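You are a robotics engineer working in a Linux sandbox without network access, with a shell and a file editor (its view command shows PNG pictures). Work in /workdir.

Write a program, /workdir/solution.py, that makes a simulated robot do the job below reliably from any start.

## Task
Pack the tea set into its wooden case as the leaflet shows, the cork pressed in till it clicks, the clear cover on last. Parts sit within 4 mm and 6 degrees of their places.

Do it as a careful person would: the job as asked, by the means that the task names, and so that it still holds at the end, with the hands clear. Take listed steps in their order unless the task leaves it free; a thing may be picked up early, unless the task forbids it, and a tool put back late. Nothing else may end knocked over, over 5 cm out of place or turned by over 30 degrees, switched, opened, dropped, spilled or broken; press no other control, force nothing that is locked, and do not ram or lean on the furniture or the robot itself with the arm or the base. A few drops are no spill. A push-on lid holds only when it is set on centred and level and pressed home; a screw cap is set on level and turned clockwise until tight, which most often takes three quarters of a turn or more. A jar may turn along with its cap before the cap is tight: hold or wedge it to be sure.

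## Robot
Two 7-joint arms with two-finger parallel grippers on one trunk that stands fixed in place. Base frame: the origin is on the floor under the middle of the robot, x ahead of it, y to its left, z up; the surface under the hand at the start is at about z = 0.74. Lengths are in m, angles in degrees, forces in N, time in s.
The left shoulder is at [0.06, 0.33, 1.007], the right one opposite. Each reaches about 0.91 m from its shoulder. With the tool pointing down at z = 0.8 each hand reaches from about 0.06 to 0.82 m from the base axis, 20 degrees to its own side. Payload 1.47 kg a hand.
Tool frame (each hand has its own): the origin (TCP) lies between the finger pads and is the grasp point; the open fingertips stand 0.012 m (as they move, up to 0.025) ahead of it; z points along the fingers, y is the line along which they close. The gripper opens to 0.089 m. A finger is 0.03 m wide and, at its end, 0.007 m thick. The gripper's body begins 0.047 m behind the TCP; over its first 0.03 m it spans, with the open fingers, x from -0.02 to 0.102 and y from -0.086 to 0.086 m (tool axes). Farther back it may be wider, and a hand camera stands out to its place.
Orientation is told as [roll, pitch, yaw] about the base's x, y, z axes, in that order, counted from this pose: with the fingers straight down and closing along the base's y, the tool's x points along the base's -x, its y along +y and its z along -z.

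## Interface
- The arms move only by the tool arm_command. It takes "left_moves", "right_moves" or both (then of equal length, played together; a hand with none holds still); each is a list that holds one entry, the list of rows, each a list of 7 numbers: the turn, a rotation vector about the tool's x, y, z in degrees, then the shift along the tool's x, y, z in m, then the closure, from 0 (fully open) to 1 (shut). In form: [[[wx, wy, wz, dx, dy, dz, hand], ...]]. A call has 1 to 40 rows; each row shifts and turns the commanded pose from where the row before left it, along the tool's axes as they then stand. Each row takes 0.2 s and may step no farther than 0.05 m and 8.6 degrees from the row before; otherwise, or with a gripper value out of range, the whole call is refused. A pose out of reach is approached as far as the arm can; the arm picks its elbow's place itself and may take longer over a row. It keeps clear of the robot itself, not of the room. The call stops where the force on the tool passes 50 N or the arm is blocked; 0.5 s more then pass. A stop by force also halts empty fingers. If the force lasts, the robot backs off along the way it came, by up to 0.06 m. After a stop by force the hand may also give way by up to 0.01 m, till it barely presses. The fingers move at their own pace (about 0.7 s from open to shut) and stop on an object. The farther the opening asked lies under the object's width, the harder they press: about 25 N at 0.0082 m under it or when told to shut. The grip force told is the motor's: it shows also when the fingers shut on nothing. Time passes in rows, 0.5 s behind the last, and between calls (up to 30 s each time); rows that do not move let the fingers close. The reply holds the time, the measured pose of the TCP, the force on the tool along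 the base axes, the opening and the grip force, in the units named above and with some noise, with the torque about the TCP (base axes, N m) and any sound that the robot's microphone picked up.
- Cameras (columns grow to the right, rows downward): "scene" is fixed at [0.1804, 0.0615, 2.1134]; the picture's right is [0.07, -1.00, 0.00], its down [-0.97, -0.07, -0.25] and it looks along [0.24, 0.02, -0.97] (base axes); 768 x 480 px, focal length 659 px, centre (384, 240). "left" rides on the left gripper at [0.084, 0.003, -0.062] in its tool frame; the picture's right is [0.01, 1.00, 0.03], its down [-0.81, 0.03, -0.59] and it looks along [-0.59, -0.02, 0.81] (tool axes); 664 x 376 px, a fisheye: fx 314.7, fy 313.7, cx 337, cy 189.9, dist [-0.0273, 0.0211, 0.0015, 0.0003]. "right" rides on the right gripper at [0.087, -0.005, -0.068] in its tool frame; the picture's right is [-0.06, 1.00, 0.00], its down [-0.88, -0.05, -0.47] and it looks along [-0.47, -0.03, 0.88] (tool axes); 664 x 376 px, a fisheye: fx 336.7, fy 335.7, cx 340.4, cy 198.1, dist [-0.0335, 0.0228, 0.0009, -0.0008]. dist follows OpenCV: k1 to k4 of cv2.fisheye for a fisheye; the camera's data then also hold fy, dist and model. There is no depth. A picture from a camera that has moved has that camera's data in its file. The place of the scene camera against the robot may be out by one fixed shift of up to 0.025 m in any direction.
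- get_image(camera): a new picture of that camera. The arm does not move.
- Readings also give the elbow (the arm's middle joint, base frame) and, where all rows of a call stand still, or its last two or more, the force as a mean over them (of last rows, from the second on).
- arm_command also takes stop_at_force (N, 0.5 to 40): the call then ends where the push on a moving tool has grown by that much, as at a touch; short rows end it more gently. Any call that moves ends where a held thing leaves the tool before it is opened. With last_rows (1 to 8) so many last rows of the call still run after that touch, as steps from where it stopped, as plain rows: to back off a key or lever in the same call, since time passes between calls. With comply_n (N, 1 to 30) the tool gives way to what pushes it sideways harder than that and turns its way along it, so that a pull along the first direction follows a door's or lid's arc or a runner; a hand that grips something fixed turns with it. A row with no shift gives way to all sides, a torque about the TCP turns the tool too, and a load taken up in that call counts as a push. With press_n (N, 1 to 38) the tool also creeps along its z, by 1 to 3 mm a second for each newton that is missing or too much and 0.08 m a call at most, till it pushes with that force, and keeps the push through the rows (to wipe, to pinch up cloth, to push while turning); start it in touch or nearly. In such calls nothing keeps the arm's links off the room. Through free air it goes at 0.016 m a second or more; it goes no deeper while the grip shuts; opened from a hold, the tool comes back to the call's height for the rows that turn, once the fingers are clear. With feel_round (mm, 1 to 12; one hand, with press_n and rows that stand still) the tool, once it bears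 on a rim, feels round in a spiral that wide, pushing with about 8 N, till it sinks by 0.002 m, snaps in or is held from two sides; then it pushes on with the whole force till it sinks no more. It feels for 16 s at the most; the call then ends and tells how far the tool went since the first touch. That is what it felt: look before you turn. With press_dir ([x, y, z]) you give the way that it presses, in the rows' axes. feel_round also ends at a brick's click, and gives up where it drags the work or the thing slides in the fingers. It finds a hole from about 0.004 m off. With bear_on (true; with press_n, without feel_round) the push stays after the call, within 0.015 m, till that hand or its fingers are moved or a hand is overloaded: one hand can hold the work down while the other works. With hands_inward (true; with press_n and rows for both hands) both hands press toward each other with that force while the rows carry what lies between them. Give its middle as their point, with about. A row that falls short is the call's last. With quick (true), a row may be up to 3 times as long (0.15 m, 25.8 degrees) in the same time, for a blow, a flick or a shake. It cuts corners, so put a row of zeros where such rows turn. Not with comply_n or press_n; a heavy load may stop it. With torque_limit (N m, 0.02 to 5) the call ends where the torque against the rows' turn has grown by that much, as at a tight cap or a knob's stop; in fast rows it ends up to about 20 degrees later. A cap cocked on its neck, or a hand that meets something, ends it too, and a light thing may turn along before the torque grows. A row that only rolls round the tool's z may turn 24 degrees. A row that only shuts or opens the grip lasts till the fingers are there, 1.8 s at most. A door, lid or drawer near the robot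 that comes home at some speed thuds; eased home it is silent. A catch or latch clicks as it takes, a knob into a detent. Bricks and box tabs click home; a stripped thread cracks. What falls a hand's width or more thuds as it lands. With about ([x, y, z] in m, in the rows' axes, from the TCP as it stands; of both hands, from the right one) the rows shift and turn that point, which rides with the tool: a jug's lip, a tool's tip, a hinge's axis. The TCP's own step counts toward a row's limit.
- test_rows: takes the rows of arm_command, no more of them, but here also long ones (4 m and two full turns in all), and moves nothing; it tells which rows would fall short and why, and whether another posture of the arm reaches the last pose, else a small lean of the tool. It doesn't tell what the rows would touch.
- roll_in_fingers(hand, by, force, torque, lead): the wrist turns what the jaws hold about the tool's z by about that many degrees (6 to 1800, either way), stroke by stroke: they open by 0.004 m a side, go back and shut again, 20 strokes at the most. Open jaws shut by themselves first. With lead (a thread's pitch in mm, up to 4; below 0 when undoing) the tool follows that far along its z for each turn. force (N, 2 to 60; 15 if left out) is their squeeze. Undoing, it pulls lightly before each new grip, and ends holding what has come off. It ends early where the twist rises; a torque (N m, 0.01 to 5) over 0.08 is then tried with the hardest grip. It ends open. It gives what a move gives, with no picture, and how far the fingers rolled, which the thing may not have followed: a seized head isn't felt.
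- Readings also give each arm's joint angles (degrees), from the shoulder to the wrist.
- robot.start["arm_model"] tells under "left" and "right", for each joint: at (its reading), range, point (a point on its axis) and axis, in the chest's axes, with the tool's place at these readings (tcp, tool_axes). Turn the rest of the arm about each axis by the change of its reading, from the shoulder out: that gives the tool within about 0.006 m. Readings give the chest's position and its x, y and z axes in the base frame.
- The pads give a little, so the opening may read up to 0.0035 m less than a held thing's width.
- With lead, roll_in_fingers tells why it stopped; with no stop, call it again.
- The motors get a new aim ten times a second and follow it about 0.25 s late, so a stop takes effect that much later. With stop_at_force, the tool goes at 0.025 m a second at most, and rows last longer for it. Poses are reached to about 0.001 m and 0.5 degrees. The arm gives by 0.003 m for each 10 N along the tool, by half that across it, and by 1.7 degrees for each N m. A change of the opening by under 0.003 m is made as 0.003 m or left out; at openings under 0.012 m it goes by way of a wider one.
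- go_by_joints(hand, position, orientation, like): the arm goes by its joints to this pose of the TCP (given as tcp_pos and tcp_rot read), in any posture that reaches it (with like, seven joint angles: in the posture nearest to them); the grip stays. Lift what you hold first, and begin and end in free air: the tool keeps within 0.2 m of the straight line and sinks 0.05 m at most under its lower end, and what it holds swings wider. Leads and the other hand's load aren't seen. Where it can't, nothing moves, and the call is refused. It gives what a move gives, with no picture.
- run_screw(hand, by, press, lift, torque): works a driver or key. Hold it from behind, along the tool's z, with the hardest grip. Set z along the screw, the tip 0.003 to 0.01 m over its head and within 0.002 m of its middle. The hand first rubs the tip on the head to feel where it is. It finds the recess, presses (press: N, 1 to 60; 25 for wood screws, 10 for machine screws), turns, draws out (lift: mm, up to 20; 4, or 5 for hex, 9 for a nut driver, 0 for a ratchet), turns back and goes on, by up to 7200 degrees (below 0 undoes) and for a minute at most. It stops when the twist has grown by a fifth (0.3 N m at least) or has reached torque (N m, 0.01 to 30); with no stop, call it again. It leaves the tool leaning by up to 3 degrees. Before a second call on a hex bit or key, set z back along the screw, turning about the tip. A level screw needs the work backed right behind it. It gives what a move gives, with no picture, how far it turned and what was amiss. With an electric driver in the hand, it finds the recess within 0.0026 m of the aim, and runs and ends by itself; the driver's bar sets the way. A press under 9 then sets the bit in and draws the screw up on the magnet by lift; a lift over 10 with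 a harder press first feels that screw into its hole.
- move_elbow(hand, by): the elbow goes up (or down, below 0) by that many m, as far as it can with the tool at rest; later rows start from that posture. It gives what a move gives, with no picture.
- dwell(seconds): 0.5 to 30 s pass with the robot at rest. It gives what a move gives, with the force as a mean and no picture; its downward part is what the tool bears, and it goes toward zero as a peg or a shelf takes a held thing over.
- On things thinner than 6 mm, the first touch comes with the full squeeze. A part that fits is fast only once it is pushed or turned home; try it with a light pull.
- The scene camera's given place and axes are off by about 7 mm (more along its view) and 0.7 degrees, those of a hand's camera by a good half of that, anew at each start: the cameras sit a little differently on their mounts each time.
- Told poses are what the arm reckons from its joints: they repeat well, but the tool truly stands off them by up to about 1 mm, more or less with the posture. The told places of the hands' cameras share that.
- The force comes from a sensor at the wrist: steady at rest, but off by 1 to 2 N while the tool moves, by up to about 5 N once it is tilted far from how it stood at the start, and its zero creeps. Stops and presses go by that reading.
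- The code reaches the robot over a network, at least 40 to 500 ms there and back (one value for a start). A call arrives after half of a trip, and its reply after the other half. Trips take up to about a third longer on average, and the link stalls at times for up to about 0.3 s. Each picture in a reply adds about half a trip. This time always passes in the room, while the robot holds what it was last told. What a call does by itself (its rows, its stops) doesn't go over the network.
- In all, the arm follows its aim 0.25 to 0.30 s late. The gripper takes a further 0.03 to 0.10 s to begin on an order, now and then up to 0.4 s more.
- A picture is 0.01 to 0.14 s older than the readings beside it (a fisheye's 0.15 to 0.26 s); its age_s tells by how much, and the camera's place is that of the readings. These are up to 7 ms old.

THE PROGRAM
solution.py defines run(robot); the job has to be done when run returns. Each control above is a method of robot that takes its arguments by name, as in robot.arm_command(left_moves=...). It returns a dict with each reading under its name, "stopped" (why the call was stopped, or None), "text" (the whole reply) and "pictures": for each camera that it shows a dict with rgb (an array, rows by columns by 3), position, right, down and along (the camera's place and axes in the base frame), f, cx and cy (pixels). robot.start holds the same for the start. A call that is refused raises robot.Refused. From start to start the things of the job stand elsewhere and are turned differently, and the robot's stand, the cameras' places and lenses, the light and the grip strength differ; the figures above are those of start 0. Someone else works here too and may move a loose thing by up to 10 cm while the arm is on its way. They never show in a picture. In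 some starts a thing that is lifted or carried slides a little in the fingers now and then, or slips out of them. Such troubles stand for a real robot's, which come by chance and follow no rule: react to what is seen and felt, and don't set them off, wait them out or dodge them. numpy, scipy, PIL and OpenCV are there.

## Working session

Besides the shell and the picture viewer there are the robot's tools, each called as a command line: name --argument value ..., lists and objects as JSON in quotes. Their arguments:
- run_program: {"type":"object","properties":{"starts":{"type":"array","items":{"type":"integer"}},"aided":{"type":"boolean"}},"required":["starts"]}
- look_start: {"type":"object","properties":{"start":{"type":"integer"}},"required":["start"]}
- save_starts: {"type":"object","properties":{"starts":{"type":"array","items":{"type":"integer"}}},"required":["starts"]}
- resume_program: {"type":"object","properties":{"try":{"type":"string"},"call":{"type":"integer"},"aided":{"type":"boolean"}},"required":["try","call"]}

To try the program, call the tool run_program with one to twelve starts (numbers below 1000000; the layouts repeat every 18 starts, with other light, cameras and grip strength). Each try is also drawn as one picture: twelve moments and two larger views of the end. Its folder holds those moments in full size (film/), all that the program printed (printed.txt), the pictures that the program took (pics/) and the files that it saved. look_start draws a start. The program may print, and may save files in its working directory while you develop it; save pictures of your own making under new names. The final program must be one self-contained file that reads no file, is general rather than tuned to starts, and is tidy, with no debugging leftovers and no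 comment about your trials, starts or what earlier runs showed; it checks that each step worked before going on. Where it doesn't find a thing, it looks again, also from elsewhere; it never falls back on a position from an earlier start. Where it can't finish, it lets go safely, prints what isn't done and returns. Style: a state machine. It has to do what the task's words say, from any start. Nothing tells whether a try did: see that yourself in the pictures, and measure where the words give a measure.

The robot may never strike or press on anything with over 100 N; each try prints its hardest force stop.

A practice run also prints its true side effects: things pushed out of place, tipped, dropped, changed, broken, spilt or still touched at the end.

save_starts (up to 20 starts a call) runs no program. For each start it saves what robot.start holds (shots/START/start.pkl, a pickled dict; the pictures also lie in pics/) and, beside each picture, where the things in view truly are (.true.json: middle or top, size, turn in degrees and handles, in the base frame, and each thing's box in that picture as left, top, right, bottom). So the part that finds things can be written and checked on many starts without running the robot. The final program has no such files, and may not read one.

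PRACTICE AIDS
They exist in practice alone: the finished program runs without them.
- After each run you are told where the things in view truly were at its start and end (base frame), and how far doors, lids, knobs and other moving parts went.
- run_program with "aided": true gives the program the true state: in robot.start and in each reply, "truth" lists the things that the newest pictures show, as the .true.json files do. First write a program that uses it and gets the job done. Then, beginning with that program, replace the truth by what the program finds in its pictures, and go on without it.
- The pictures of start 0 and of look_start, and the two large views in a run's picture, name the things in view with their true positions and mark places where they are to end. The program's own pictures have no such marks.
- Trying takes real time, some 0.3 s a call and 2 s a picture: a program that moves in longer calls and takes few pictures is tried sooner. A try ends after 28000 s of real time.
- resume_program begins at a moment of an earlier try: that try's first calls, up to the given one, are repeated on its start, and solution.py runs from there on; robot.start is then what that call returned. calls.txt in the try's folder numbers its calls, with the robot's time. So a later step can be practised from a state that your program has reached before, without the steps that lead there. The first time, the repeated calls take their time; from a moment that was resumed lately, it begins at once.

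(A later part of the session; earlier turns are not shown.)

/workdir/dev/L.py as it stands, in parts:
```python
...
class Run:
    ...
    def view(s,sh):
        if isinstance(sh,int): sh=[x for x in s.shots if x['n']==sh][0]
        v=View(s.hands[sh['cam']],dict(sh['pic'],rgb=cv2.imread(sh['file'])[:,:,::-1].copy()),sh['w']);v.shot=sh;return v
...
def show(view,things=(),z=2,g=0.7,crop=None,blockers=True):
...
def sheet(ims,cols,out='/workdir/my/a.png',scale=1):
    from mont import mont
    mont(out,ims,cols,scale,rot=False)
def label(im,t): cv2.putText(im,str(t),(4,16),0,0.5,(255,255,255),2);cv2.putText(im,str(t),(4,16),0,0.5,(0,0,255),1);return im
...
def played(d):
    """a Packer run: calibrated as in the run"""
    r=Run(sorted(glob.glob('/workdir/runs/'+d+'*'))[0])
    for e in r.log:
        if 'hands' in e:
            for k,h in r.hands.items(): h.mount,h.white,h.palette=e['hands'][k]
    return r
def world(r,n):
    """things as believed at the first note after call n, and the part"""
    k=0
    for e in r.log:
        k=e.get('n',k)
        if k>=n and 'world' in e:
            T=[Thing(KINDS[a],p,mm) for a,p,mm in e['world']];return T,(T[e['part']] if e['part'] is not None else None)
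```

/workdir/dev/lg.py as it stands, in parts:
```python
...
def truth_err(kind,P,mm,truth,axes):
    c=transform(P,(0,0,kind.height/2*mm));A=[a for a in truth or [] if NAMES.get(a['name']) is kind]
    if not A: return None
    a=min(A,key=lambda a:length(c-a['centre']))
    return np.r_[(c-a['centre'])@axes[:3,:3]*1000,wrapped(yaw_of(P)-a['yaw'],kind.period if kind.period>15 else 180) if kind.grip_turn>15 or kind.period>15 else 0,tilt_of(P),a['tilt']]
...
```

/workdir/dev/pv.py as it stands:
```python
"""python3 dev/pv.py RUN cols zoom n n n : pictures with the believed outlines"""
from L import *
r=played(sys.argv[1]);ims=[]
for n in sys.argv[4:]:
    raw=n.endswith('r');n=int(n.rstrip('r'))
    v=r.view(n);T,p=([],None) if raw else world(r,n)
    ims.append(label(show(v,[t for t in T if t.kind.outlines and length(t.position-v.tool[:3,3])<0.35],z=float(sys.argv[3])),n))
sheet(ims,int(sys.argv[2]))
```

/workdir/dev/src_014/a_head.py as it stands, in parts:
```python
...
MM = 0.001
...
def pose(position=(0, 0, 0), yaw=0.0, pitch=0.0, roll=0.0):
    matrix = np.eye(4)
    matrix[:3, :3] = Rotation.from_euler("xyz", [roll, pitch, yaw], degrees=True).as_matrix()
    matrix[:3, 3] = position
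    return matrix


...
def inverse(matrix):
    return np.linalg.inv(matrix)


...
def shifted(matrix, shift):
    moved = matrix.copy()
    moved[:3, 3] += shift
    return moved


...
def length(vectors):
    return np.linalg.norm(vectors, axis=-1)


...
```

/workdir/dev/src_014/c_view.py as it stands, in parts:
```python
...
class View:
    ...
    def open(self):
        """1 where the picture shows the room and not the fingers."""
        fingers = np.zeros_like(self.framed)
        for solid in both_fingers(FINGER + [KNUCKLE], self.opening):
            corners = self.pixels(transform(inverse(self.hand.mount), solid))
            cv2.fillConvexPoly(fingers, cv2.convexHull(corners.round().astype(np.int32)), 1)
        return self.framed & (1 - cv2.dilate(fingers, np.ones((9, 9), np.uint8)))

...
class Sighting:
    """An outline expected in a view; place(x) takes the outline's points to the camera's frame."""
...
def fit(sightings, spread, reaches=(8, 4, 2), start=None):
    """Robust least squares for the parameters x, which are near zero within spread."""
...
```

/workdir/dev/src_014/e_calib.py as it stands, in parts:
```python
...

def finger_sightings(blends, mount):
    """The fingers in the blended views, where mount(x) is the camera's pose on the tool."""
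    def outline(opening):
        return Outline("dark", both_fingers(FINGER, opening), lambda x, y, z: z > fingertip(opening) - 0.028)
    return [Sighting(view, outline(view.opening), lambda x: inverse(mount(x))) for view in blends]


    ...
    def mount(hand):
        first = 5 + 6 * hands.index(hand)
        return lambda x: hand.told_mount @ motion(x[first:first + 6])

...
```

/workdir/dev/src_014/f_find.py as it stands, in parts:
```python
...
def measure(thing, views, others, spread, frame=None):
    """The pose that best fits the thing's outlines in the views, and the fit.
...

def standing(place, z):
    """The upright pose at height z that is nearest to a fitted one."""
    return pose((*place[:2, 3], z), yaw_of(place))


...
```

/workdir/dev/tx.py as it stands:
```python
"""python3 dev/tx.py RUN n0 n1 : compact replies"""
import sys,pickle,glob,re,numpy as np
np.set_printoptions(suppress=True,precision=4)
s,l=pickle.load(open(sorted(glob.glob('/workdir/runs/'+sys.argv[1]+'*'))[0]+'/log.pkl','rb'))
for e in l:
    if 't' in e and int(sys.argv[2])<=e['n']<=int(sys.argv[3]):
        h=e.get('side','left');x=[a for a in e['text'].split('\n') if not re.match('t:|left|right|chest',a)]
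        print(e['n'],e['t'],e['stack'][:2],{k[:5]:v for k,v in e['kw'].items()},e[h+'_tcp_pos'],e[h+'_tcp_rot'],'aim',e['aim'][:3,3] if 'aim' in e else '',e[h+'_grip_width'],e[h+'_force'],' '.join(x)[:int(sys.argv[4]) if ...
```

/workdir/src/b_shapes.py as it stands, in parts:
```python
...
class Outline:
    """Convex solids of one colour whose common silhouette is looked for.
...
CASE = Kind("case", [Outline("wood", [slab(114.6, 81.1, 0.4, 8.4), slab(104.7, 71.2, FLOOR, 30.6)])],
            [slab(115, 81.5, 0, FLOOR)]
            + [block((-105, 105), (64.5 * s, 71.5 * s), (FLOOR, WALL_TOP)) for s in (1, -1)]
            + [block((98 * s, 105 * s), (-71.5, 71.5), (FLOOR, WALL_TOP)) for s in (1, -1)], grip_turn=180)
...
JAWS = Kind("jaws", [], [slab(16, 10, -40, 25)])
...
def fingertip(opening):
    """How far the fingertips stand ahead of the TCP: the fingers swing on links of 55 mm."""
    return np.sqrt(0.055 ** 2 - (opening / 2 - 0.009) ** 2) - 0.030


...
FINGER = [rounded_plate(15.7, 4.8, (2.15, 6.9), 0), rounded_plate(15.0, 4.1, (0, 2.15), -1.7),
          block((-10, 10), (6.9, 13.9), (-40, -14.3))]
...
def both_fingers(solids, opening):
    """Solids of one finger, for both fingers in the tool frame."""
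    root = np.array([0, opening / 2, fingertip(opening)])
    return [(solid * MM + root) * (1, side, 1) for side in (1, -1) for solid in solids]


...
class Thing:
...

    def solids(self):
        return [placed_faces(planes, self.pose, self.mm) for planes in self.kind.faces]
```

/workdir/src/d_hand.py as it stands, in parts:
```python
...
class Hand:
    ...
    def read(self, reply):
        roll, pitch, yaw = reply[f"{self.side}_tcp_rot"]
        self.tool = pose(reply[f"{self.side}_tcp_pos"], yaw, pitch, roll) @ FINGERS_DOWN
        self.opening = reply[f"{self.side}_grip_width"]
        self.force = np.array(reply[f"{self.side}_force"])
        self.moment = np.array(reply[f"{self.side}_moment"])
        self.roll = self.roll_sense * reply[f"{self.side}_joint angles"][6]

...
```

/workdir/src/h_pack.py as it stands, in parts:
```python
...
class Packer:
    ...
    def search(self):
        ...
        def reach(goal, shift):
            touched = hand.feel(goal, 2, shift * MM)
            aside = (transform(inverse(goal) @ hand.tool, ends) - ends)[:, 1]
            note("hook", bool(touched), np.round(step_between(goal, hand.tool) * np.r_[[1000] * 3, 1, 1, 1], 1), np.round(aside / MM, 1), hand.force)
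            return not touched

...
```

```bash
cd /workdir; python3 dev/lg.py 015_start19 'held|side|[A-Z]{3}|hook True|lower True|check|target' | grep -v state | cut -c1-125 | head -95
```

```text
== 015_start19
56 target case [0.3 0.1 0.6 0 0 0 ] 1.0 135  ERR 0.2 0.3 0.2 0.4 0.0 0.0
57 side [-1.3 0.7 -1.3 0 -0.1 -0.1] 0.85 113  
57 held [1.1 0 -0.4 0 0 0 ] 0.84 66  ERR 0.5 0.0 0.2 0.3 0.1 0.0
57 held [-0.9 0.1 0.3 0 -0.2 0 ] 0.89 154  ERR -0.4 -0.0 0.1 0.2 0.2 0.0
59 target case [0.3 0 0.5 0 0 0 ] 0.98 133  ERR 0.5 0.3 0.2 0.4 0.0 0.0
60 side [-1.6 0.8 -1.3 0 -0.1 0 ] 0.8 125  
60 held [1.3 0 -0.1 0 0.2 0 ] 0.88 92  ERR 1.2 -0.2 0.5 0.2 0.1 0.0
60 held [-0.1 0 0.1 0 0 0 ] 0.86 172  ERR 1.1 -0.2 0.5 0.2 0.0 0.0
66 lower True [0 -0.3 -0.8 -0.2 -0.2 -0.2] [0 -0.1 0.4]  
69 target case [0 -0.3 0.6 0 0 0 ] 0.98 128  ERR 0.4 -0.0 0.2 0.4 0.0 0.0
70 side [-1.6 1.1 -1.3 0 -0.1 0 ] 0.81 133  
70 check [0.9 -0.2 0.4 0 0 0 ] 0.98 289  ERR -0.5 0.1 -0.3 -0.6 0.0 0.0
82 target case [-0.1 0.1 -0.1 0 0 0.1] 0.98 237  ERR 0.3 0.0 0.2 0.5 0.0 0.0
83 side [-1.7 0.9 -0.7 0 -0.1 -0.1] 0.83 95  
83 held [0.7 0 0.1 0 -0.2 0 ] 0.86 75  ERR 0.3 0.0 0.1 0.4 0.3 0.0
83 held [-0.5 0.1 -0.1 0 0 0 ] 0.9 120  ERR 0.5 -0.5 0.2 0.4 0.2 0.0
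85 target case [0.2 -0.3 0.2 0 0 0 ] 0.96 239  ERR 0.5 -0.2 0.2 0.5 0.0 0.0
86 side [-2. 1.2 -1. 0 -0.2 -0.1] 0.83 109  
86 held [0.1 0 0.1 0 0.1 0 ] 0.92 78  ERR 0.8 -0.8 -0.2 0.4 0.2 0.0
86 held [-0.2 0 0 0 0 0 ] 0.92 121  ERR 0.8 -1.0 -0.2 0.4 0.2 0.0
92 lower True [1. -0.3 -0.5 0 -0.1 0 ] [0.5 -0.1 0.4]  
95 target case [-0.2 0.9 -0.2 0 0 0.1] 0.97 229  ERR 1.0 -0.5 0.2 -0.4 0.0 0.0
96 side [-1.5 1.1 -1. 0 -0.2 -0.1] 0.85 121  
96 check [0.3 0.4 0.3 0 0 -0.3] 1.0 223  ERR 0.6 -0.7 -0.3 0.3 0.0 0.0
108 target case [-0.6 0 0.2 0 0 0 ] 0.97 232  ERR 0.4 -0.5 0.2 -0.4 0.0 0.0
109 side [-6.5 0.7 -0.3 0.1 -0.1 -0.1] 0.78 113  
109 held [0.2 0 2.3 0 -0.1 0 ] 0.59 55  ERR -0.1 -0.2 -0.2 0.3 0.1 0.0
109 held [-0.6 0.2 1.2 0 0.7 -0.1] 0.72 99  ERR 0.1 -0.7 -1.7 0.4 0.7 0.0
111 target case [0.3 -0.2 0.5 0 0 0 ] 0.95 230  ERR 0.7 -0.7 0.2 -0.4 0.0 0.0
112 side [-6.7 0.7 -0.2 0 -0.1 0 ] 0.75 101  
112 held [0.9 0 3.1 0 -1.9 0 ] 0.83 76  ERR 0.5 -0.5 -3.4 0.4 2.0 1.0
112 held [-1.4 0.3 -0.2 0 0.1 0 ] 0.78 107  ERR 0.7 -1.9 -3.2 0.4 1.9 1.0
116 hook True [1.8 -0.3 -3.5 -0.1 -2.2 -0.3] [0.2 -0.4] [0.4 -0.4 0.5]  
118 hook True [1.8 0.5 -3.3 0.1 -1.7 0.3] [-0.1 0.6] [0.5 -0.4 0.6]  
120 hook True [1.9 0.3 -3.5 0 -1.9 -0.3] [0.8 0.1] [0.6 -0.6 0.8]  
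120 BLOCKED 20.7 short divider 
122 target case [-0.4 0.1 0.2 0 0 0 ] 0.97 226  ERR 0.3 -0.7 0.2 -0.4 0.0 0.0
123 side [-6.3 0.7 -0.4 0 -0.2 0 ] 0.76 111  
123 held [1.2 0 -1.6 0 1. 0 ] 0.62 58  ERR 1.1 -0.6 -2.1 0.4 0.8 1.0
123 held [-1. -0.1 0.1 0 0 -0.1] 0.71 98  ERR 1.0 -1.6 -2.1 0.4 0.9 1.0
125 target case [0.4 -0.1 0.3 0 0 0 ] 0.94 225  ERR 0.7 -0.8 0.2 -0.4 0.0 0.0
126 side [-6.7 0.9 -0.2 0 -0.1 0 ] 0.74 101  
126 held [0.5 0 0.2 0 0.2 0 ] 0.77 70  ERR 1.0 -0.7 -2.5 0.5 0.5 1.0
126 held [-0.6 0 0 0 0 -0.1] 0.83 114  ERR 1.1 -1.4 -2.5 0.5 0.5 1.0
129 hook True [-1.4 -0.1 0.5 -0.2 0 0.1] [-0.1 0.1] [0.2 -0.6 0.1]  
130 hook True [1. -0.1 -4.1 0 -2.4 0 ] [-0.1 -0.1] [0.7 -0.5 0.1]  
131 hook True [-1.6 -0.4 0.6 0.3 0.8 0.6] [-1.7 -0.1] [0.6 -0.6 0.1]  
132 hook True [1.1 -0.1 -3.9 -0.1 -2. 0.4] [-0.8 0.2] [0.4 -0.5 0.4]  
134 hook True [2. -0.2 -4.9 0.1 -2.6 -0.3] [0.1 -0.5] [0.4 -0.7 0.4]  
134 BLOCKED 22.1 short divider 
136 target case [-0.7 0.9 0.2 0 0 -0.2] 0.98 234  ERR 0.0 0.1 0.2 -0.5 0.0 0.0
137 side [-6.3 0.5 -0.5 0.1 -0.1 -0.1] 0.75 113  
137 held [0.9 0 -1.9 0 1.2 0 ] 0.63 59  ERR 0.8 -0.7 -0.8 0.2 1.4 2.0
137 held [-0.4 -0.1 0.1 0 -0.1 -0.1] 0.77 106  ERR 0.7 -1.1 -0.8 0.3 1.5 2.0
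139 target case [0.3 -0.4 0.3 0 0 0.1] 0.95 229  ERR 0.3 -0.3 0.2 -0.5 0.0 0.0
140 side [-6.5 1. -0.3 0 -0.1 -0.1] 0.76 104  
140 held [0.2 0 2.1 0 -1.3 0 ] 0.82 75  ERR 0.8 -0.9 -2.0 0.3 1.2 1.0
140 held [-0.7 0.2 -0.1 0 0 0 ] 0.83 114  ERR 1.0 -1.6 -1.9 0.3 1.2 1.0
143 hook True [-1.1 -0.2 -0.1 -0.1 0.1 0.2] [-0.4 0.1] [0.4 -0.4 -0.2]  
144 hook True [0.4 0.4 -2.5 -0.1 -1.3 -0.2] [0.8 0.3] [0.3 -0.7 0.9]  
146 hook True [2.2 -0.6 -4.4 0 -2.5 0.3] [-1.1 -0.3] [0.2 -0.6 0.1]  
147 hook True [-0.7 0.2 0.4 0.2 0.7 -0.8] [1.3 -0.5] [0.5 -0.6 -0.1]  
148 hook True [1.8 -0.1 -3.6 -0.1 -1.5 -0.8] [1.3 -0.5] [0.7 -0.7 0.5]  
148 BLOCKED 20.8 short divider 
150 target case [-0.2 1.6 0 0 0 -0.2] 0.98 234  ERR -0.1 0.4 0.2 0.3 0.0 0.0
151 side [-6.5 0.5 -0.4 0.1 -0.1 0 ] 0.78 113  
151 held [0.8 0 -1.4 0 0.9 0 ] 0.71 66  ERR 0.6 -0.2 -1.3 0.7 0.6 1.0
151 held [-0.5 -0.1 0 0 0 -0.1] 0.74 101  ERR 0.6 -0.8 -1.3 0.8 0.6 1.0
153 target case [0.2 -0.2 0.3 0 0 -0.1] 0.96 231  ERR 0.1 0.2 0.2 0.2 0.0 0.0
154 side [-6.6 0.6 -0.2 0 -0.1 0 ] 0.75 102  
154 held [0.9 0 2.5 0 -1.6 0 ] 0.81 74  ERR 0.8 -0.4 -2.8 0.3 1.7 1.0
154 held [-1.3 0.2 -0.2 0 0.1 0 ] 0.78 109  ERR 1.0 -1.6 -2.6 0.3 1.6 1.0
157 hook True [-1.1 -0.1 0.5 0.2 0 -0.1] [-0.2 -0.4] [0.4 -0.5 0 ]  
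158 hook True [1.4 -0.2 -3.8 0 -2.7 0 ] [-0.2 -0.2] [0.3 -0.4 0.1]  
160 hook True [3.1 0.2 -4.4 0.1 -2.4 0.1] [0.1 0.2] [0.4 -0.4 -0.2]  
162 hook True [1.8 0.3 -4. 0 -2.5 -0.2] [0.7 0.2] [-1.3 -1.5 1.6]  
162 BLOCKED 21.3 short divider 
164 target case [-0.3 0.5 0.1 0 0 0 ] 0.97 230  ERR -0.4 -0.3 0.2 0.2 0.0 0.0
165 side [-6.4 0.5 -0.4 0 -0.1 -0.1] 0.77 112  
165 held [1.3 0 -2. 0 1.1 0 ] 0.65 61  ERR 0.8 0.2 -1.9 -0.1 1.2 1.0
165 held [-1. -0.1 -0.2 0 0.1 -0.1] 0.74 103  ERR 0.7 -0.8 -1.8 0.0 1.1 1.0
167 target case [0.1 -0.2 0.4 0 0 0 ] 0.95 229  ERR -0.4 -0.5 0.2 0.2 0.0 0.0
168 side [-6.4 0.7 -0.2 0 -0.1 0 ] 0.76 103  
168 held [0.8 0 1.7 0 -0.9 0 ] 0.79 72  ERR 1.5 -0.2 -2.9 0.0 0.9 0.0
168 held [-1.1 0.1 -0.1 0 0.1 0 ] 0.79 110  ERR 1.6 -1.3 -2.8 0.0 0.8 0.0
171 hook True [-1.2 -0.5 -0.1 -0.3 0.1 0.1] [-0.4 -0.1] [0.4 -0.4 -0.1]  
172 hook True [1.2 -0.3 -3.2 -0.1 -2.4 0.1] [-0.4 -0.1] [0.8 -0.5 0.1]  
174 hook True [0.1 0.1 -0.6 0.3 0 0.1] [-0.3 -0.1] [0.9 -0.9 0.4]  
176 hook True [1.6 0 -4.3 -0.3 -2.4 0 ] [0.3 0.3] [0.6 -0.6 -0.3]  
176 BLOCKED 21.6 short divider 
178 target case [-0.5 1.9 0.3 0 0 -0.3] 0.98 233  ERR -0.1 0.1 0.2 -0.1 0.0 0.0
179 side [-6.6 0.4 -0.5 0.1 -0.1 0 ] 0.76 110  
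179 held [0.4 0 -1.5 0 1.1 0 ] 0.7 66  ERR 1.1 -1.0 -1.6 0.7 0.8 1.0
179 held [-0.3 -0.1 0 0 0 -0.1] 0.71 97  ERR 1.0 -1.3 -1.6 0.8 0.8 1.0
```

```bash
cd /workdir/dev; cat > pc.py <<'E'
"""python3 dev/pc.py RUN cols zoom w h n.. : crops round the part"""
from L import *
r=played(sys.argv[1]);ims=[]
for n in sys.argv[6:]:
    raw=n.endswith('r');n=int(n.rstrip('r'))
    v=r.view(n);T,p=world(r,n)
    T=[p]+[t for t in T if t is not p and t.kind.outlines and length(t.position-p.position)<0.15]
    if raw: T=[replace(p,kind=replace(p.kind,outlines=[]))]
    ims.append(label(show(v,T,z=float(sys.argv[3]),crop=(int(sys.argv[4]),int(sys.argv[5]))),n))
sheet(ims,int(sys.argv[2]))
E
python3 pc.py 015_start19 2 3 700 380 60 86 112 112r
```

```text
(no output)
```

View /workdir/my/a.png

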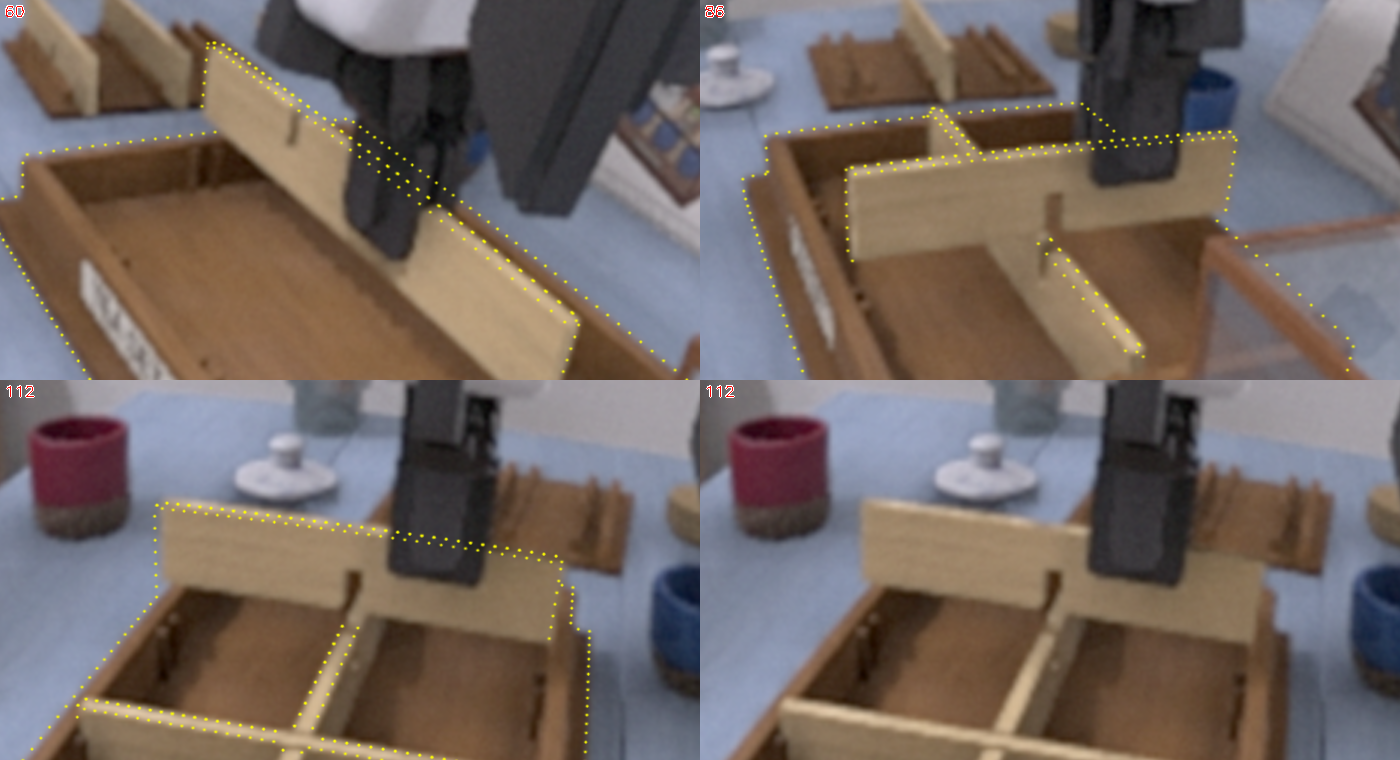

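```bash
cd /workdir; python3 - <<'E'
p='src/e_calib.py';s=open(p).read()
s=s.replace('''def finger_sightings(blends, mount):
    """The fingers in the blended views, where mount(x) is the camera's pose on the tool."""
    def outline(opening):
        return Outline("dark", both_fingers(FINGER, opening), lambda x, y, z: z > fingertip(opening) - 0.028)
    return [Sighting(view, outline(view.opening), lambda x: inverse(mount(x))) for view in blends]
''','''def finger_outline(opening):
    return Outline("dark", both_fingers(FINGER, opening), lambda x, y, z: z > fingertip(opening) - 0.028)


def finger_sightings(blends, mount):
    """The fingers in the blended views, where mount(x) is the camera's pose on the tool."""
    return [Sighting(view, finger_outline(view.opening), lambda x: inverse(mount(x))) for view in blends]
''')
open(p,'w').write(s)
p='src/f_find.py';s=open(p).read()
s=s.replace('''def standing(place, z):''','''def arm_offset(side, view, held):
    """The shift that makes the other hand's view agree with the fingers of the hand that holds a part."""
    fingers = Sighting(side, finger_outline(view.opening), lambda x: inverse(side.camera) @ shifted(view.tool, -x),
                       held.solids())
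    found = fit([fingers], [1.5 * MM] * 3, (6, 3, 2))
    arm_offset.f = found
    return found.x * (found.support > 0.6)


def standing(place, z):''')
open(p,'w').write(s)
p='src/b_shapes.py';s=open(p).read()
s=s.replace('''    def solids(self):''','''    def bare(self):
        """The thing with its whole silhouette as its only outline."""
        return replace(self, kind=replace(self.kind, outlines=[Outline(self.kind.colour, self.kind.bulk)]))

    def solids(self):''')
open(p,'w').write(s)
E
cd dev; cat > t16.py <<'E'
from L import *
from lg import truth_err
K=np.r_[[1000]*3,1,1,1]
for d in sorted(glob.glob('/workdir/runs/'+sys.argv[1]+'*')):
    r=played(d.split('/')[-1]);print(d[-12:]);E=[]
    for a,b in zip(r.shots,r.shots[1:]):
        if b['stack'][:2]==['aim','sight'] and b['cam']!=a['cam'] and b['n']==a['n']+1:
            v,s=r.view(a),r.view(b);T,p=world(r,a['n']);oth=[t for t in T if t is not p]+[Thing(JAWS,v.tool,MM)]
            o=arm_offset(s,v,p);s.tool=shifted(s.tool,o);out=[]
            for views,spread in (([s],(3,0,3,0,4,0)),([v,s],(1,0.3,0.5,0.1,0.5,0.2))):
                p.pose,f=measure(p.bare(),views,oth,spread,v.tool@pose((0,0,0.015)));out.append('%.2f'%f.support)
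            e=truth_err(p.kind,p.pose,p.mm,a['truth'],T[0].pose);c=truth_err(CASE,T[0].pose,p.mm,a['truth'],T[0].pose);e[:4]-=c[:4];E.append(e)
            h=inverse(v.tool)@p.pose
            if len(E)<11: print(b['n'],p.kind.name[:5],(o*1000).round(1),'%.2f'%arm_offset.f.support,*out,(f.x*K)[[0,2,4]].round(1),'held',(h[:3,3]*1000).round(1),'%.1f'%np.degrees(h[0,2]),'ERR',e.round(1))
    E=np.array(E);print(' mean',E.mean(0).round(1),'sd',E.std(0).round(1))
E
python3 t16.py 015
```

```text
/015_start19
57 long  [-0.  0.  0.] 0.58 0.99 0.99 [-0.2 -0.   0. ] held [-26.1  -0.   36.9] 0.0 ERR [-0.8 -0.3 -0.8 -0.2  0.2  0. ]
60 long  [-0.   0.1  0.5] 0.65 0.99 0.98 [-0.3  0.1  0. ] held [-26.   -0.1  36.5] -0.0 ERR [-0.7 -0.4  0.1 -0.2  0.2  0. ]
83 short [-0.1 -0.2 -0.1] 1.00 0.94 0.94 [-0.6 -0.1  0. ] held [-27.2   0.   43. ] 0.2 ERR [ 0.1 -0.4 -0.1 -0.1  0.3  0. ]
86 short [ 0.1 -0.1  0. ] 0.89 0.91 0.93 [-0.4 -0.   0. ] held [-27.1   0.1  42.9] 0.3 ERR [ 0.2 -0.4  0.7 -0.1  0.3  0. ]
109 short [-0.1 -0.2 -0. ] 1.00 0.71 0.68 [-0.1 -0.1  0.1] held [-27.5  -0.1  44.3] 1.0 ERR [-0.6  1.1 -1.5  0.7  1.   0. ]
112 short [-0.3 -0.1  0.1] 0.96 0.92 0.92 [-0.9 -0.   0.1] held [-27.8   0.1  43.3] 0.0 ERR [-0.4  0.5 -0.   0.8  0.8  1. ]
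123 short [-0.1 -0.1  0.3] 1.00 0.93 0.91 [-0.7  0.1  0. ] held [-27.5   0.1  43.3] -0.3 ERR [0.4 0.5 0.  0.8 0.4 1. ]
126 short [-0.  -0.1  0.1] 0.91 0.92 0.87 [-0.7  0.   0. ] held [-27.8   0.2  43.4] -0.1 ERR [ 0.   0.6 -0.1  0.9  0.6  1. ]
137 short [-0.   0.1  0.2] 1.00 0.93 0.93 [-0.5  0.1  0. ] held [-27.4   0.2  43. ] -0.7 ERR [ 0.4 -0.5  0.6  0.8  1.9  2. ]
140 short [-0.3 -0.   0. ] 0.89 0.93 0.88 [-0.8 -0.   0.1] held [-27.8   0.3  43.4] 0.0 ERR [ 0.4 -0.   0.5  0.7  1.1  1. ]
 mean [ 0.3 -0.   0.1  0.3  0.7  0.7] sd [0.6 0.5 0.5 0.4 0.4 0.7]
/015_start22
57 long  [-1.   0.3 -0.5] 0.85 0.94 0.96 [-0.9 -0.  -0.1] held [-24.7  -0.2  37.6] 0.4 ERR [ 0.7 -0.1 -0.9 -0.3  0.5  0. ]
60 long  [-0.9  0.3 -0.6] 1.00 0.99 0.99 [-0.7 -0.1 -0.1] held [-24.6  -0.3  37.3] 0.3 ERR [ 1.3 -0.3 -1.1  0.1  0.4  0. ]
83 short [-0.6 -0.6 -0.8] 1.00 0.97 0.94 [-0.2 -0.1  0. ] held [-27.5   0.1  43.8] 0.1 ERR [-0.8  0.1 -1.1  0.1  0.   0. ]
86 short [-0.6 -0.7 -0.6] 0.86 0.97 0.95 [-0.2 -0.1  0. ] held [-27.4   0.1  43.9] -0.0 ERR [-0.6 -0.  -1.   0.   0.1  0. ]
91 short [-0.4 -0.7 -0.7] 1.00 0.99 0.94 [-0.1 -0.   0. ] held [-27.1   0.2  43.8] 0.0 ERR [-0.5  0.7 -1.4  0.2  2.6  3. ]
94 short [-0.8 -0.7 -0.4] 0.86 0.97 0.96 [-0.3 -0.   0. ] held [-27.4   0.2  43.7] -0.0 ERR [-1.  -0.2 -1.2  0.4  0.3  0. ]
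105 short [-0.7 -0.7 -0.6] 1.00 0.97 0.93 [-0.2 -0.   0. ] held [-27.5   0.2  43.7] 0.1 ERR [-1.3  0.4 -0.9 -0.3  1.   1. ]
108 short [-0.5 -0.7 -0.6] 1.00 0.97 0.97 [-0.3 -0.1  0. ] held [-27.6   0.2  43.7] 0.1 ERR [-0.5 -0.3 -0.7 -0.4  0.4  0. ]
133 short [-0.6 -0.7 -0.6] 1.00 0.97 0.96 [-0.3 -0.1  0. ] held [-26.7   0.   43.1] -0.6 ERR [-0.1  0.1 -0.6 -0.2  0.6  0. ]
136 short [-0.6 -0.6 -0.5] 0.90 0.97 0.94 [-0.4 -0.   0. ] held [-26.9   0.   43.8] -0.1 ERR [-0.1  0.2 -1.2 -0.1  0.1  0. ]
 mean [-0.3  0.  -1.  -0.1  0.6  0.4] sd [0.7 0.3 0.2 0.2 0.7 0.9]
/015_start23
57 long  [-0.   0.1 -0.6] 0.96 0.97 0.98 [-0.5 -0.   0. ] held [-25.  -0.  44.] 0.2 ERR [-0.8 -0.9 -0.9 -0.3  0.2  0. ]
60 long  [-0.   0.1 -0.1] 0.96 0.96 0.97 [-0.4  0.   0. ] held [-25.   -0.   43.7] 0.2 ERR [-1.6 -0.3 -0.1 -0.3  0.2  0. ]
83 short [-0.   0.2  0.7] 1.00 0.93 0.86 [-0.4 -0.   0. ] held [-27.4   0.1  36.8] -0.1 ERR [-1.1 -0.2 -0.   0.8  0.2  0. ]
86 short [0.  0.2 0.5] 1.00 0.94 0.85 [-1.1 -0.1  0.1] held [-28.   -0.   36.9] 0.3 ERR [-0.4  0.3 -0.5  0.8  0.7  0. ]
109 short [0.1 0.3 0.5] 1.00 0.97 0.94 [-0.5 -0.   0. ] held [-28.4   0.1  42.1] 0.1 ERR [-0.5 -0.2  0.3 -0.1  0.3  0. ]
112 short [-0.1  0.1  0.4] 1.00 0.92 0.83 [-0.5 -0.1  0. ] held [-28.5   0.   42.7] 0.1 ERR [ 0.   0.3 -0.7 -0.1  0.3  0. ]
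 mean [-0.7 -0.2 -0.3  0.2  0.3  0. ] sd [0.5 0.4 0.4 0.5 0.2 0. ]
s/015_start3
57 long  [ 0.6  0.3 -0.2] 0.76 0.97 0.93 [-1.1  0.1 -0. ] held [-24.9  -0.2  43.9] -0.2 ERR [ 1.  -0.2 -0.6 -0.   0.4  1. ]
60 long  [-0.  -0.5 -0.2] 0.85 0.99 0.99 [-0.2  0.1 -0. ] held [-25.   -0.3  43.8] 0.1 ERR [ 1.5 -0.  -0.5 -0.1  0.2  1. ]
83 short [ 0.4 -0.3 -0.5] 1.00 0.97 0.94 [ 0. -0.  0.] held [-26.6   0.1  36.8] 0.1 ERR [-0.9  0.5 -0.5 -0.8  0.2  0. ]
86 short [ 0.3 -0.2 -0.5] 0.95 0.96 0.93 [-0.2 -0.   0. ] held [-26.8   0.1  36.9] 0.0 ERR [-0.3  0.6 -0.7 -0.8  0.2  0. ]
109 short [-0.1 -0.3 -0.4] 1.00 0.97 0.94 [-0.1 -0.1  0. ] held [-26.5   0.1  42.8] -0.3 ERR [-0.6  0.6 -0.1 -0.1  0.3  0. ]
112 short [-0.1 -0.4 -0.5] 1.00 0.97 0.93 [-0.1 -0.1  0. ] held [-26.7   0.1  43.1] -0.1 ERR [-0.2  0.7 -0.7 -0.1  0.2  0. ]
 mean [ 0.1  0.4 -0.5 -0.3  0.3  0.3] sd [0.9 0.3 0.2 0.3 0.1 0.5]
```

```bash
cd /workdir; for s in 22 23 3; do python3 dev/lg.py 015_start$s 'LOST|locate |plan|stopover|grip|TROUBLE|hook True|BLOCK' 50 175| grep -v state | cut -c1-125 | tail -n +8 | grep -v 'plan short' | tail -12; done; python3 dev/tx.py 015_start3 128 138 150
```

```text
125 locate 1.0 144 0.5  ERR -0.2 -0.1 1.2 0.1 0.0 0.0
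128 grip 5.1 [0 0.1 -0.1]  
139 hook True [-0.7 -0.2 0 -0.1 0.1 0.2] [-0.4 -0.1] [-0.1 0.1 -0.3]  
146 plan cover 7.8  
149 LOST 0.56 212 0.3 cover 
149 TROUBLE locate the cover is not where it was cover 
156 plan cover 7.8  
158 LOST 0.55 207 1.0 cover 
158 TROUBLE locate the cover is not where it was cover 
165 plan cover 7.8  
167 LOST 0.55 207 0.9 cover 
167 TROUBLE locate the cover is not where it was cover 
99 locate 0.99 154 0.3  ERR -0.8 0.6 0.3 0.4 0.0 0.0
101 locate 0.94 98 0.7  ERR -0.1 0.3 0.3 0.3 0.0 0.0
104 grip 4.7 [0.1 0 0.5]  
122 plan cover 1.2  
126 LOST 0.56 209 0.7 cover 
126 TROUBLE locate the cover is not where it was cover 
133 plan cover 1.2  
135 LOST 0.58 214 0.8 cover 
135 TROUBLE locate the cover is not where it was cover 
142 plan cover 1.2  
144 LOST 0.58 214 0.6 cover 
144 TROUBLE locate the cover is not where it was cover 
130 grip 16.0 [0.3 -0.1 0.9]  
133 TROUBLE carry the right arm does not reach cover 
141 plan cover 0.6  
143 locate 0.67 293 0.2  ERR 0.7 0.0 1.4 -0.4 0.0 0.0
145 locate 0.65 273 0.7  ERR 1.1 0.6 1.4 -0.4 0.0 0.0
148 grip 16.0 [0.8 -1. 0.8]  
151 TROUBLE carry the right arm does not reach cover 
160 plan cover 0.6  
162 locate 0.64 280 0.1  ERR 0.8 0.2 1.4 -0.0 0.0 0.0
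164 locate 0.62 262 0.2  ERR 0.7 0.1 1.4 -0.0 0.0 0.0
167 grip 16.0 [0.5 -0.3 0.4]  
170 TROUBLE carry the right arm does not reach cover 
128 249.1 ['locate', 'go'] {'right': 2} [0.5277, -0.1923, 0.8867] [-0.2, -0.1, -115.2] aim [ 0.5284 -0.1925  0.8867] 0.0276 [-0.2, -0.1, 1.3] 
129 250.7 ['pick', 'feel'] {'right': 5, 'stop_': 6} [0.5279, -0.1917, 0.8644] [-0.2, -0.2, -115.2] aim [ 0.5284 -0.1925  0.864 ] 0.0276 [0.2, 0.0, 0.6] 
130 252.1 ['pick', 'set_opening'] {'right': 2} [0.528, -0.1919, 0.8645] [-0.2, -0.2, -115.2] aim [ 0.5283 -0.1924  0.8641] 0.0165 [0.3, -0.1, 0.9] 
131 253.7 ['pick', 'go'] {'right': 5} [0.5282, -0.1924, 0.894] [-0.2, -0.2, -115.2] aim [ 0.5282 -0.1923  0.8942] 0.0165 [0.1, -0.5, -3.7] 
132 257.1 ['carry', 'move_over'] {'right': 13} [0.4814, 0.0941, 0.9328] [0.0, 0.1, -95.1] aim [0.4768 0.1029 0.9733] 0.0165 [0.0, 0.1, -3.7] 
133 258.7 ['carry', 'move_over'] {'right': 3} [0.4815, 0.0942, 0.9387] [0.0, 0.1, -95.1] aim [0.4768 0.1029 0.9733] 0.0165 [0.2, 0.1, -3.7] 
134 261.7 ['carry', 'move_over'] {'right': 12} [0.5276, -0.1913, 0.9643] [0.0, -0.1, -115.4] aim [ 0.5285 -0.1922  0.9645] 0.0165 [0.2, 0.0, -3.9] 
136 263.1 ['aim', 'go'] {'right': 2} [0.5273, -0.1913, 0.9615] [0.0, -0.1, -115.4] aim [ 0.5281 -0.1921  0.9623] 0.0165 [-0.1, 0.1, -3.8] 
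137 267.5 ['lower', 'feel'] {'right': 19, 'stop_': 4} [0.5272, -0.1921, 0.866] [0.0, -0.1, -115.4] aim [ 0.5279 -0.1919  0.8673] 0.0165 [0.1, 0.1, -3.2] 
138 269.7 ['lower', 'feel'] {'right': 9, 'stop_': 4} [0.5272, -0.1918, 0.8643] [-0.1, -0.1, -115.4] aim [ 0.5278 -0.192   0.8603] 0.0165 [0.3, 0.1, -1.3] stopped in row 8 (right hand): the force on the tool changed by as much as was asked; the commanded pose now lies on the row's line, as far along as t
```

```bash
cd /workdir/dev; python3 - <<'E'
from L import *
s,l=pickle.load(open('/workdir/runs/015_start3/log.pkl','rb'))
for e in l:
    if e.get('n') in (131,132,133): print([x for x in e['text'].split('\n') if not x.startswith(('left_f','left_g','left_m','left_j','chest','right_f','right_m','right_g'))])
m=s['arm_model']['right'];print({k:np.round(v,3).tolist() for k,v in m.items()});print(s['arm_model']['left']['range'])
E
python3 pv.py 015_start22 2 1.2 149 149r
```

```text
['t: 253.7', 'left_tcp_pos: [0.2989, 0.4682, 1.0375]', 'left_tcp_rot: [0.2, -0.1, 0.1]', 'left_elbow: [-0.0299, 0.1959, 1.2569]', 'right_tcp_pos: [0.5282, -0.1924, 0.894]', 'right_tcp_rot: [-0.2, -0.2, -115.2]', 'right_joint angles: [123.7, -46.9, -92.5, 115.6, -50.3, 71.3, -13.4]', 'right_elbow: [0.223, -0.48, 1.2061]', "right joints allow a turn about the tool's z of: [210.0, -170.0]"]
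['t: 257.1', 'left_tcp_pos: [0.2987, 0.4686, 1.0375]', 'left_tcp_rot: [0.1, -0.1, 0.1]', 'left_elbow: [-0.0299, 0.1959, 1.2569]', 'right_tcp_pos: [0.4814, 0.0941, 0.9328]', 'right_tcp_rot: [0.0, 0.1, -95.1]', 'right_joint angles: [175.1, -62.2, -93.2, 83.1, -62.0, 90.2, -7.4]', 'right_elbow: [0.3241, -0.3001, 1.1411]', 'right hand out of reach, approached as far as the arm can: row 10 (row 10: joint 1 at its end (1 is at the shoulder); short by 0.009 m and 1.0 degrees)', "right joints allow a turn about the tool's z of: [180.0, -170.0]"]
['t: 258.7', 'left_tcp_pos: [0.2988, 0.4685, 1.0375]', 'left_tcp_rot: [0.2, -0.1, 0.1]', 'left_elbow: [-0.0299, 0.1959, 1.2569]', 'right_tcp_pos: [0.4815, 0.0942, 0.9387]', 'right_tcp_rot: [0.0, 0.1, -95.1]', 'right_joint angles: [175.3, -63.3, -91.4, 82.4, -63.3, 92.0, -7.0]', 'right_elbow: [0.326, -0.2991, 1.138]', 'right hand out of reach, approached as far as the arm can: row 1 (row 1: joint 1 at its end (1 is at the shoulder); short by 0.016 m and 1.0 degrees)', "right joints allow a turn about the tool's z of: [180.0, -170.0]"]Traceback (most recent call last):
  File "<stdin>", line 5, in <module>
    return _wrapfunc(a, 'round', decimals=decimals, out=out)
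    return _wrapit(obj, method, *args, **kwds)
    result = getattr(arr, method)(*args, **kwds)
numpy._core._exceptions._UFuncOutputCastingError: Cannot cast ufunc 'multiply' output from dtype('float64') to dtype('bool') with casting rule 'same_kind'
```

View /workdir/my/a.png

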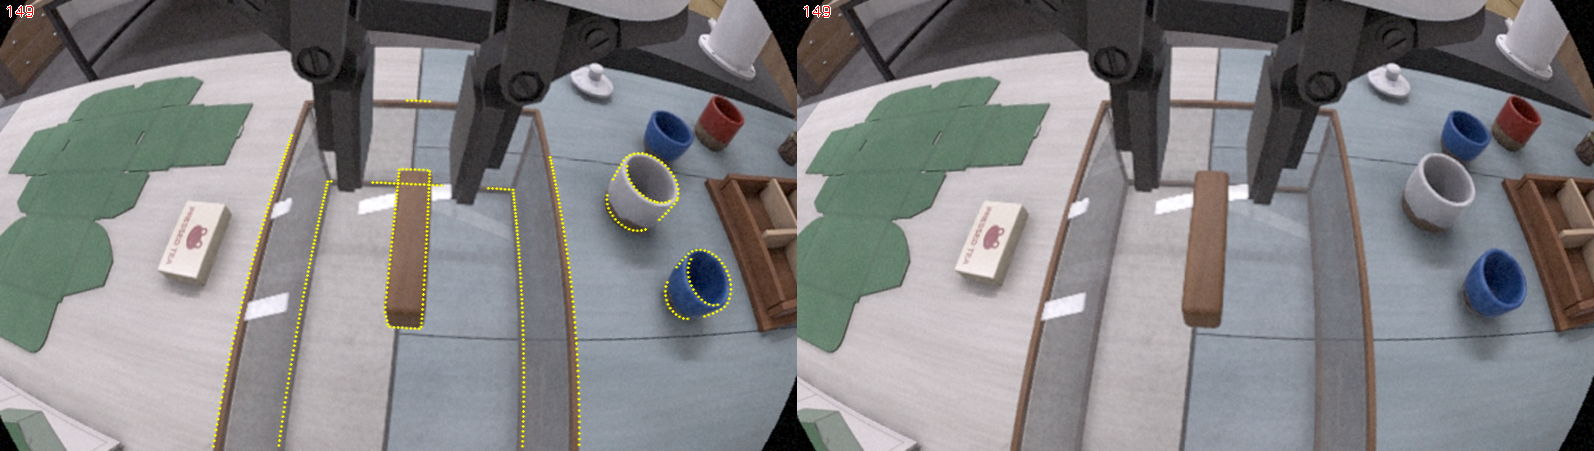

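```bash
cd /workdir/dev; cat > t17.py <<'E'
from L import *
import re
np.set_printoptions(precision=2)
s,l=pickle.load(open('/workdir/runs/015_start3/log.pkl','rb'))
if len(sys.argv)<2:
  for h in ('left','right'):
    m=s['arm_model'][h];print(h,'range',m['range'],'\n at',m['at'],'\n axis0',m['axis'][0],'\n pts',np.round(m['point'],3).tolist())
for d in sorted(glob.glob('/workdir/runs/'+(sys.argv[1] if len(sys.argv)>1 else '015')+'*/log.pkl')):
    s,l=pickle.load(open(d,'rb'));print(d[14:26])
    for h in ('left','right'):
        J=np.array([e[h+'_joint angles'] for e in l if e['call']=='arm_command']);print('  ',h[0],J.min(0).astype(int),J.max(0).astype(int),'elbow z',min(e[h+'_elbow'][2] for e in l if e['call']=='arm_command'))
    for e in l:
        if 'n' in e and 'out of reach' in e.get('text',''): print('   ',e['n'],e['stack'][:2],re.search('(\w+) hand out of reach.*?(\(.*)',e['text']).groups())
if len(sys.argv)<2:
  s,l=pickle.load(open('/workdir/runs/015_start3/log.pkl','rb'))
  for e in l:
    if e['call']=='arm_command' and 'travel' in e['stack'] and e['n']<128: h=e['side'];print(e['n'],h[0],e['stack'][1],np.round(e[h+'_tcp_pos'],2),int(e[h+'_tcp_rot'][2]),np.array(e[h+'_joint angles']).astype(int),np.round(e[h+'_elbow'],2))
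E
python3 t17.py
```

```text
left range [[-175.0, 175.0], [-116.0, 118.0], [-175.0, 175.0], [-3.0, 181.0], [-175.0, 175.0], [-95.0, 178.0], [-175.0, 175.0]] 
 at [-49.63, -15.4, 27.87, 123.47, 7.58, 70.33, 154.84] 
 axis0 [0.0, 0.0, -1.0] 
 pts [[0.06, 0.33, 0.0], [0.06, 0.33, 0.0], [0.01, 0.271, 0.282], [0.057, 0.289, 0.295], [0.377, 0.428, 0.252], [0.377, 0.428, 0.252], [0.446, 0.46, 0.155]]
right range [[-175.0, 175.0], [-116.0, 118.0], [-175.0, 175.0], [-3.0, 181.0], [-175.0, 175.0], [-95.0, 178.0], [-175.0, 175.0]] 
 at [26.94, 7.9, 12.92, 98.85, -1.86, 73.4, -139.74] 
 axis0 [0.0, 0.0, 1.0] 
 pts [[0.06, -0.33, 0.0], [0.06, -0.33, 0.0], [0.096, -0.312, 0.29], [0.136, -0.278, 0.283], [0.405, -0.054, 0.26], [0.405, -0.054, 0.26], [0.463, -0.005, 0.163]]
015_start19/
   l [ -57  -42   -9   86  -18   34 -100] [-12  27  65 139  13  93 172] elbow z 1.244
   r [   5  -87 -123   48  -49   34 -165] [166  54  -5 139  35 121 145] elbow z 1.0611
015_start22/
   l [ -54  -54  -19   37  -18   29 -102] [ 44  58  61 157  16  92 172] elbow z 1.1191
   r [  -5  -71  -58   55  -41   30 -164] [117  51   8 139  58 105  89] elbow z 1.1389
015_start23/
   l [-167  -43   18   86  -73   64  -94] [-16  71 150 139  24  94 175] elbow z 1.0919
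   r [ -16  -67  -88   51  -38   35 -174] [ 80  57  19 146  61 101  90] elbow z 1.139
015_start3/l
   l [-51 -42   6  87 -21  36 -88] [  4  30  72 139  10  91 170] elbow z 1.2338
   r [  -6  -96 -108   54  -69   49 -164] [175  55   7 139  55 132 106] elbow z 1.017
    132 ['carry', 'move_over'] ('right', '(row 10: joint 1 at its end (1 is at the shoulder); short by 0.009 m and 1.0 degrees)')
    133 ['carry', 'move_over'] ('right', '(row 1: joint 1 at its end (1 is at the shoulder); short by 0.016 m and 1.0 degrees)')
    150 ['carry', 'move_over'] ('right', '(row 10: joint 1 at its end (1 is at the shoulder); short by 0.008 m and 0.0 degrees)')
    151 ['carry', 'move_over'] ('right', '(row 1: joint 1 at its end (1 is at the shoulder); short by 0.015 m and 0.0 degrees)')
    169 ['carry', 'move_over'] ('right', '(row 10: joint 1 at its end (1 is at the shoulder); short by 0.006 m and 0.0 degrees)')
    170 ['carry', 'move_over'] ('right', '(row 1: joint 1 at its end (1 is at the shoulder); short by 0.018 m and 0.0 degrees)')
1 r use [ 0.3  -0.47  1.04] -50 [  -6  -42  -16  139  -11   81 -147] [-0.1  -0.33  1.26]
2 l look_from [0.4  0.34 1.  ] -18 [-39 -23  34 128   8  79 151] [0.02 0.26 1.29]
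5 l look_from [0.47 0.47 1.  ] -1 [-46   9  33 100 -10  91 167] [0.14 0.38 1.29]
8 l look_from [0.6  0.42 1.  ] -10 [-39  21  38  87 -14  80 170] [0.19 0.4  1.26]
11 l look_from [0.57 0.18 1.  ] -36 [-26  15  48  97 -12  72 168] [0.18 0.35 1.28]
14 l look_from [0.45 0.16 1.  ] -43 [-22  10  53 101 -12  91 170] [0.15 0.32 1.29]
17 l use [0.3  0.47 1.04] 0 [-47 -41  12 139   8  81 140] [-0.04  0.21  1.26]
18 r look_from [ 0.4 -0.1  1. ] 0 [  25   -5    5  116    5   78 -150] [ 0.08 -0.32  1.3 ]
21 r look_from [ 0.47 -0.23  1.  ] -6 [  14    5   -5  103    6   90 -164] [ 0.14 -0.31  1.29]
24 r look_from [ 0.6  -0.18  1.  ] -4 [  16   21   -2   82    2   80 -161] [ 0.21 -0.29  1.26]
27 r look_from [0.55 0.05 1.  ] 0 [  33   30    5   70   -3   79 -141] [ 0.22 -0.22  1.23]
30 r look_from [0.43 0.06 1.  ] 0 [  34   26    7   76    9   92 -138] [ 0.2  -0.22  1.25]
33 r travel [0.48 0.1  0.91] 6 [  40   27    7   89   -3   63 -137] [ 0.19 -0.21  1.24]
35 r travel [0.48 0.1  0.91] -113 [ 54  27 -10  89   5  63 -23] [ 0.17 -0.19  1.24]
37 r travel [0.48 0.1  0.91] 125 [ 70  30 -31  89  17  64  89] [ 0.15 -0.16  1.24]
39 r use [ 0.3  -0.47  1.04] -50 [  42  -65  -41  136  -37  100 -115] [-0.1  -0.52  1.16]
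40 l travel [0.48 0.1  0.91] -69 [-17   6  47 121  -6  54 144] [0.14 0.31 1.29]
42 l travel [0.48 0.1  0.91] 171 [-26   8  56 121  -8  54  26] [0.14 0.32 1.29]
44 l travel [0.48 0.1  0.91] 50 [-40  13  72 121 -15  55 -88] [0.16 0.35 1.29]
46 l move_over [0.61 0.39 0.85] -76 [-16  24  11 105  -5  51 101] [0.22 0.37 1.25]
54 l move_over [0.48 0.13 0.85] -94 [  4   8  21 127  -4  45 114] [0.15 0.3  1.29]
55 r travel [ 0.63 -0.05  0.92] 135 [ 41  55 -50  54  55  99  47] [ 0.28 -0.19  1.14]
71 r use [ 0.3  -0.47  1.04] -50 [  51  -73  -42  134  -42  107 -107] [-0.08 -0.56  1.13]
72 l move_over [0.55 0.38 0.84] -84 [-15  13   9 121  -3  44  91] [0.18 0.35 1.28]
80 l move_over [0.5  0.07 0.85] 175 [ -2  20  35 116 -15  48  38] [0.2  0.31 1.27]
81 r travel [ 0.5  -0.15  0.92] 97 [ 82   8 -71 122  36  58  73] [ 0.12 -0.28  1.29]
97 r use [ 0.3  -0.47  1.04] -50 [ 63 -82 -41 133 -47 116 -99] [-0.04 -0.6   1.08]
98 l move_over [0.58 0.38 0.85] -82 [-12  17   6 114  -2  47  93] [0.2  0.35 1.27]
106 l move_over [0.5  0.13 0.85] 175 [ -5  13  30 122  -9  46  26] [0.18 0.31 1.28]
107 r travel [ 0.52 -0.08  0.92] 99 [ 135  -25 -108  116   -3   49  106] [ 0.2  -0.39  1.26]
123 l use [0.3  0.47 1.04] 0 [-51 -42  15 139  10  81 138] [-0.03  0.2   1.26]
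124 r move_over [ 0.53 -0.19  0.92] -115 [122 -45 -89 113 -47  74 -14] [ 0.22 -0.48  1.21]/workdir/dev/t17.py:13: SyntaxWarning: invalid escape sequence '\w'
  if 'n' in e and 'out of reach' in e.get('text',''): print('   ',e['n'],e['stack'][:2],re.search('(\w+) hand out of reach.*?(\(.*)',e['text']).groups())
```

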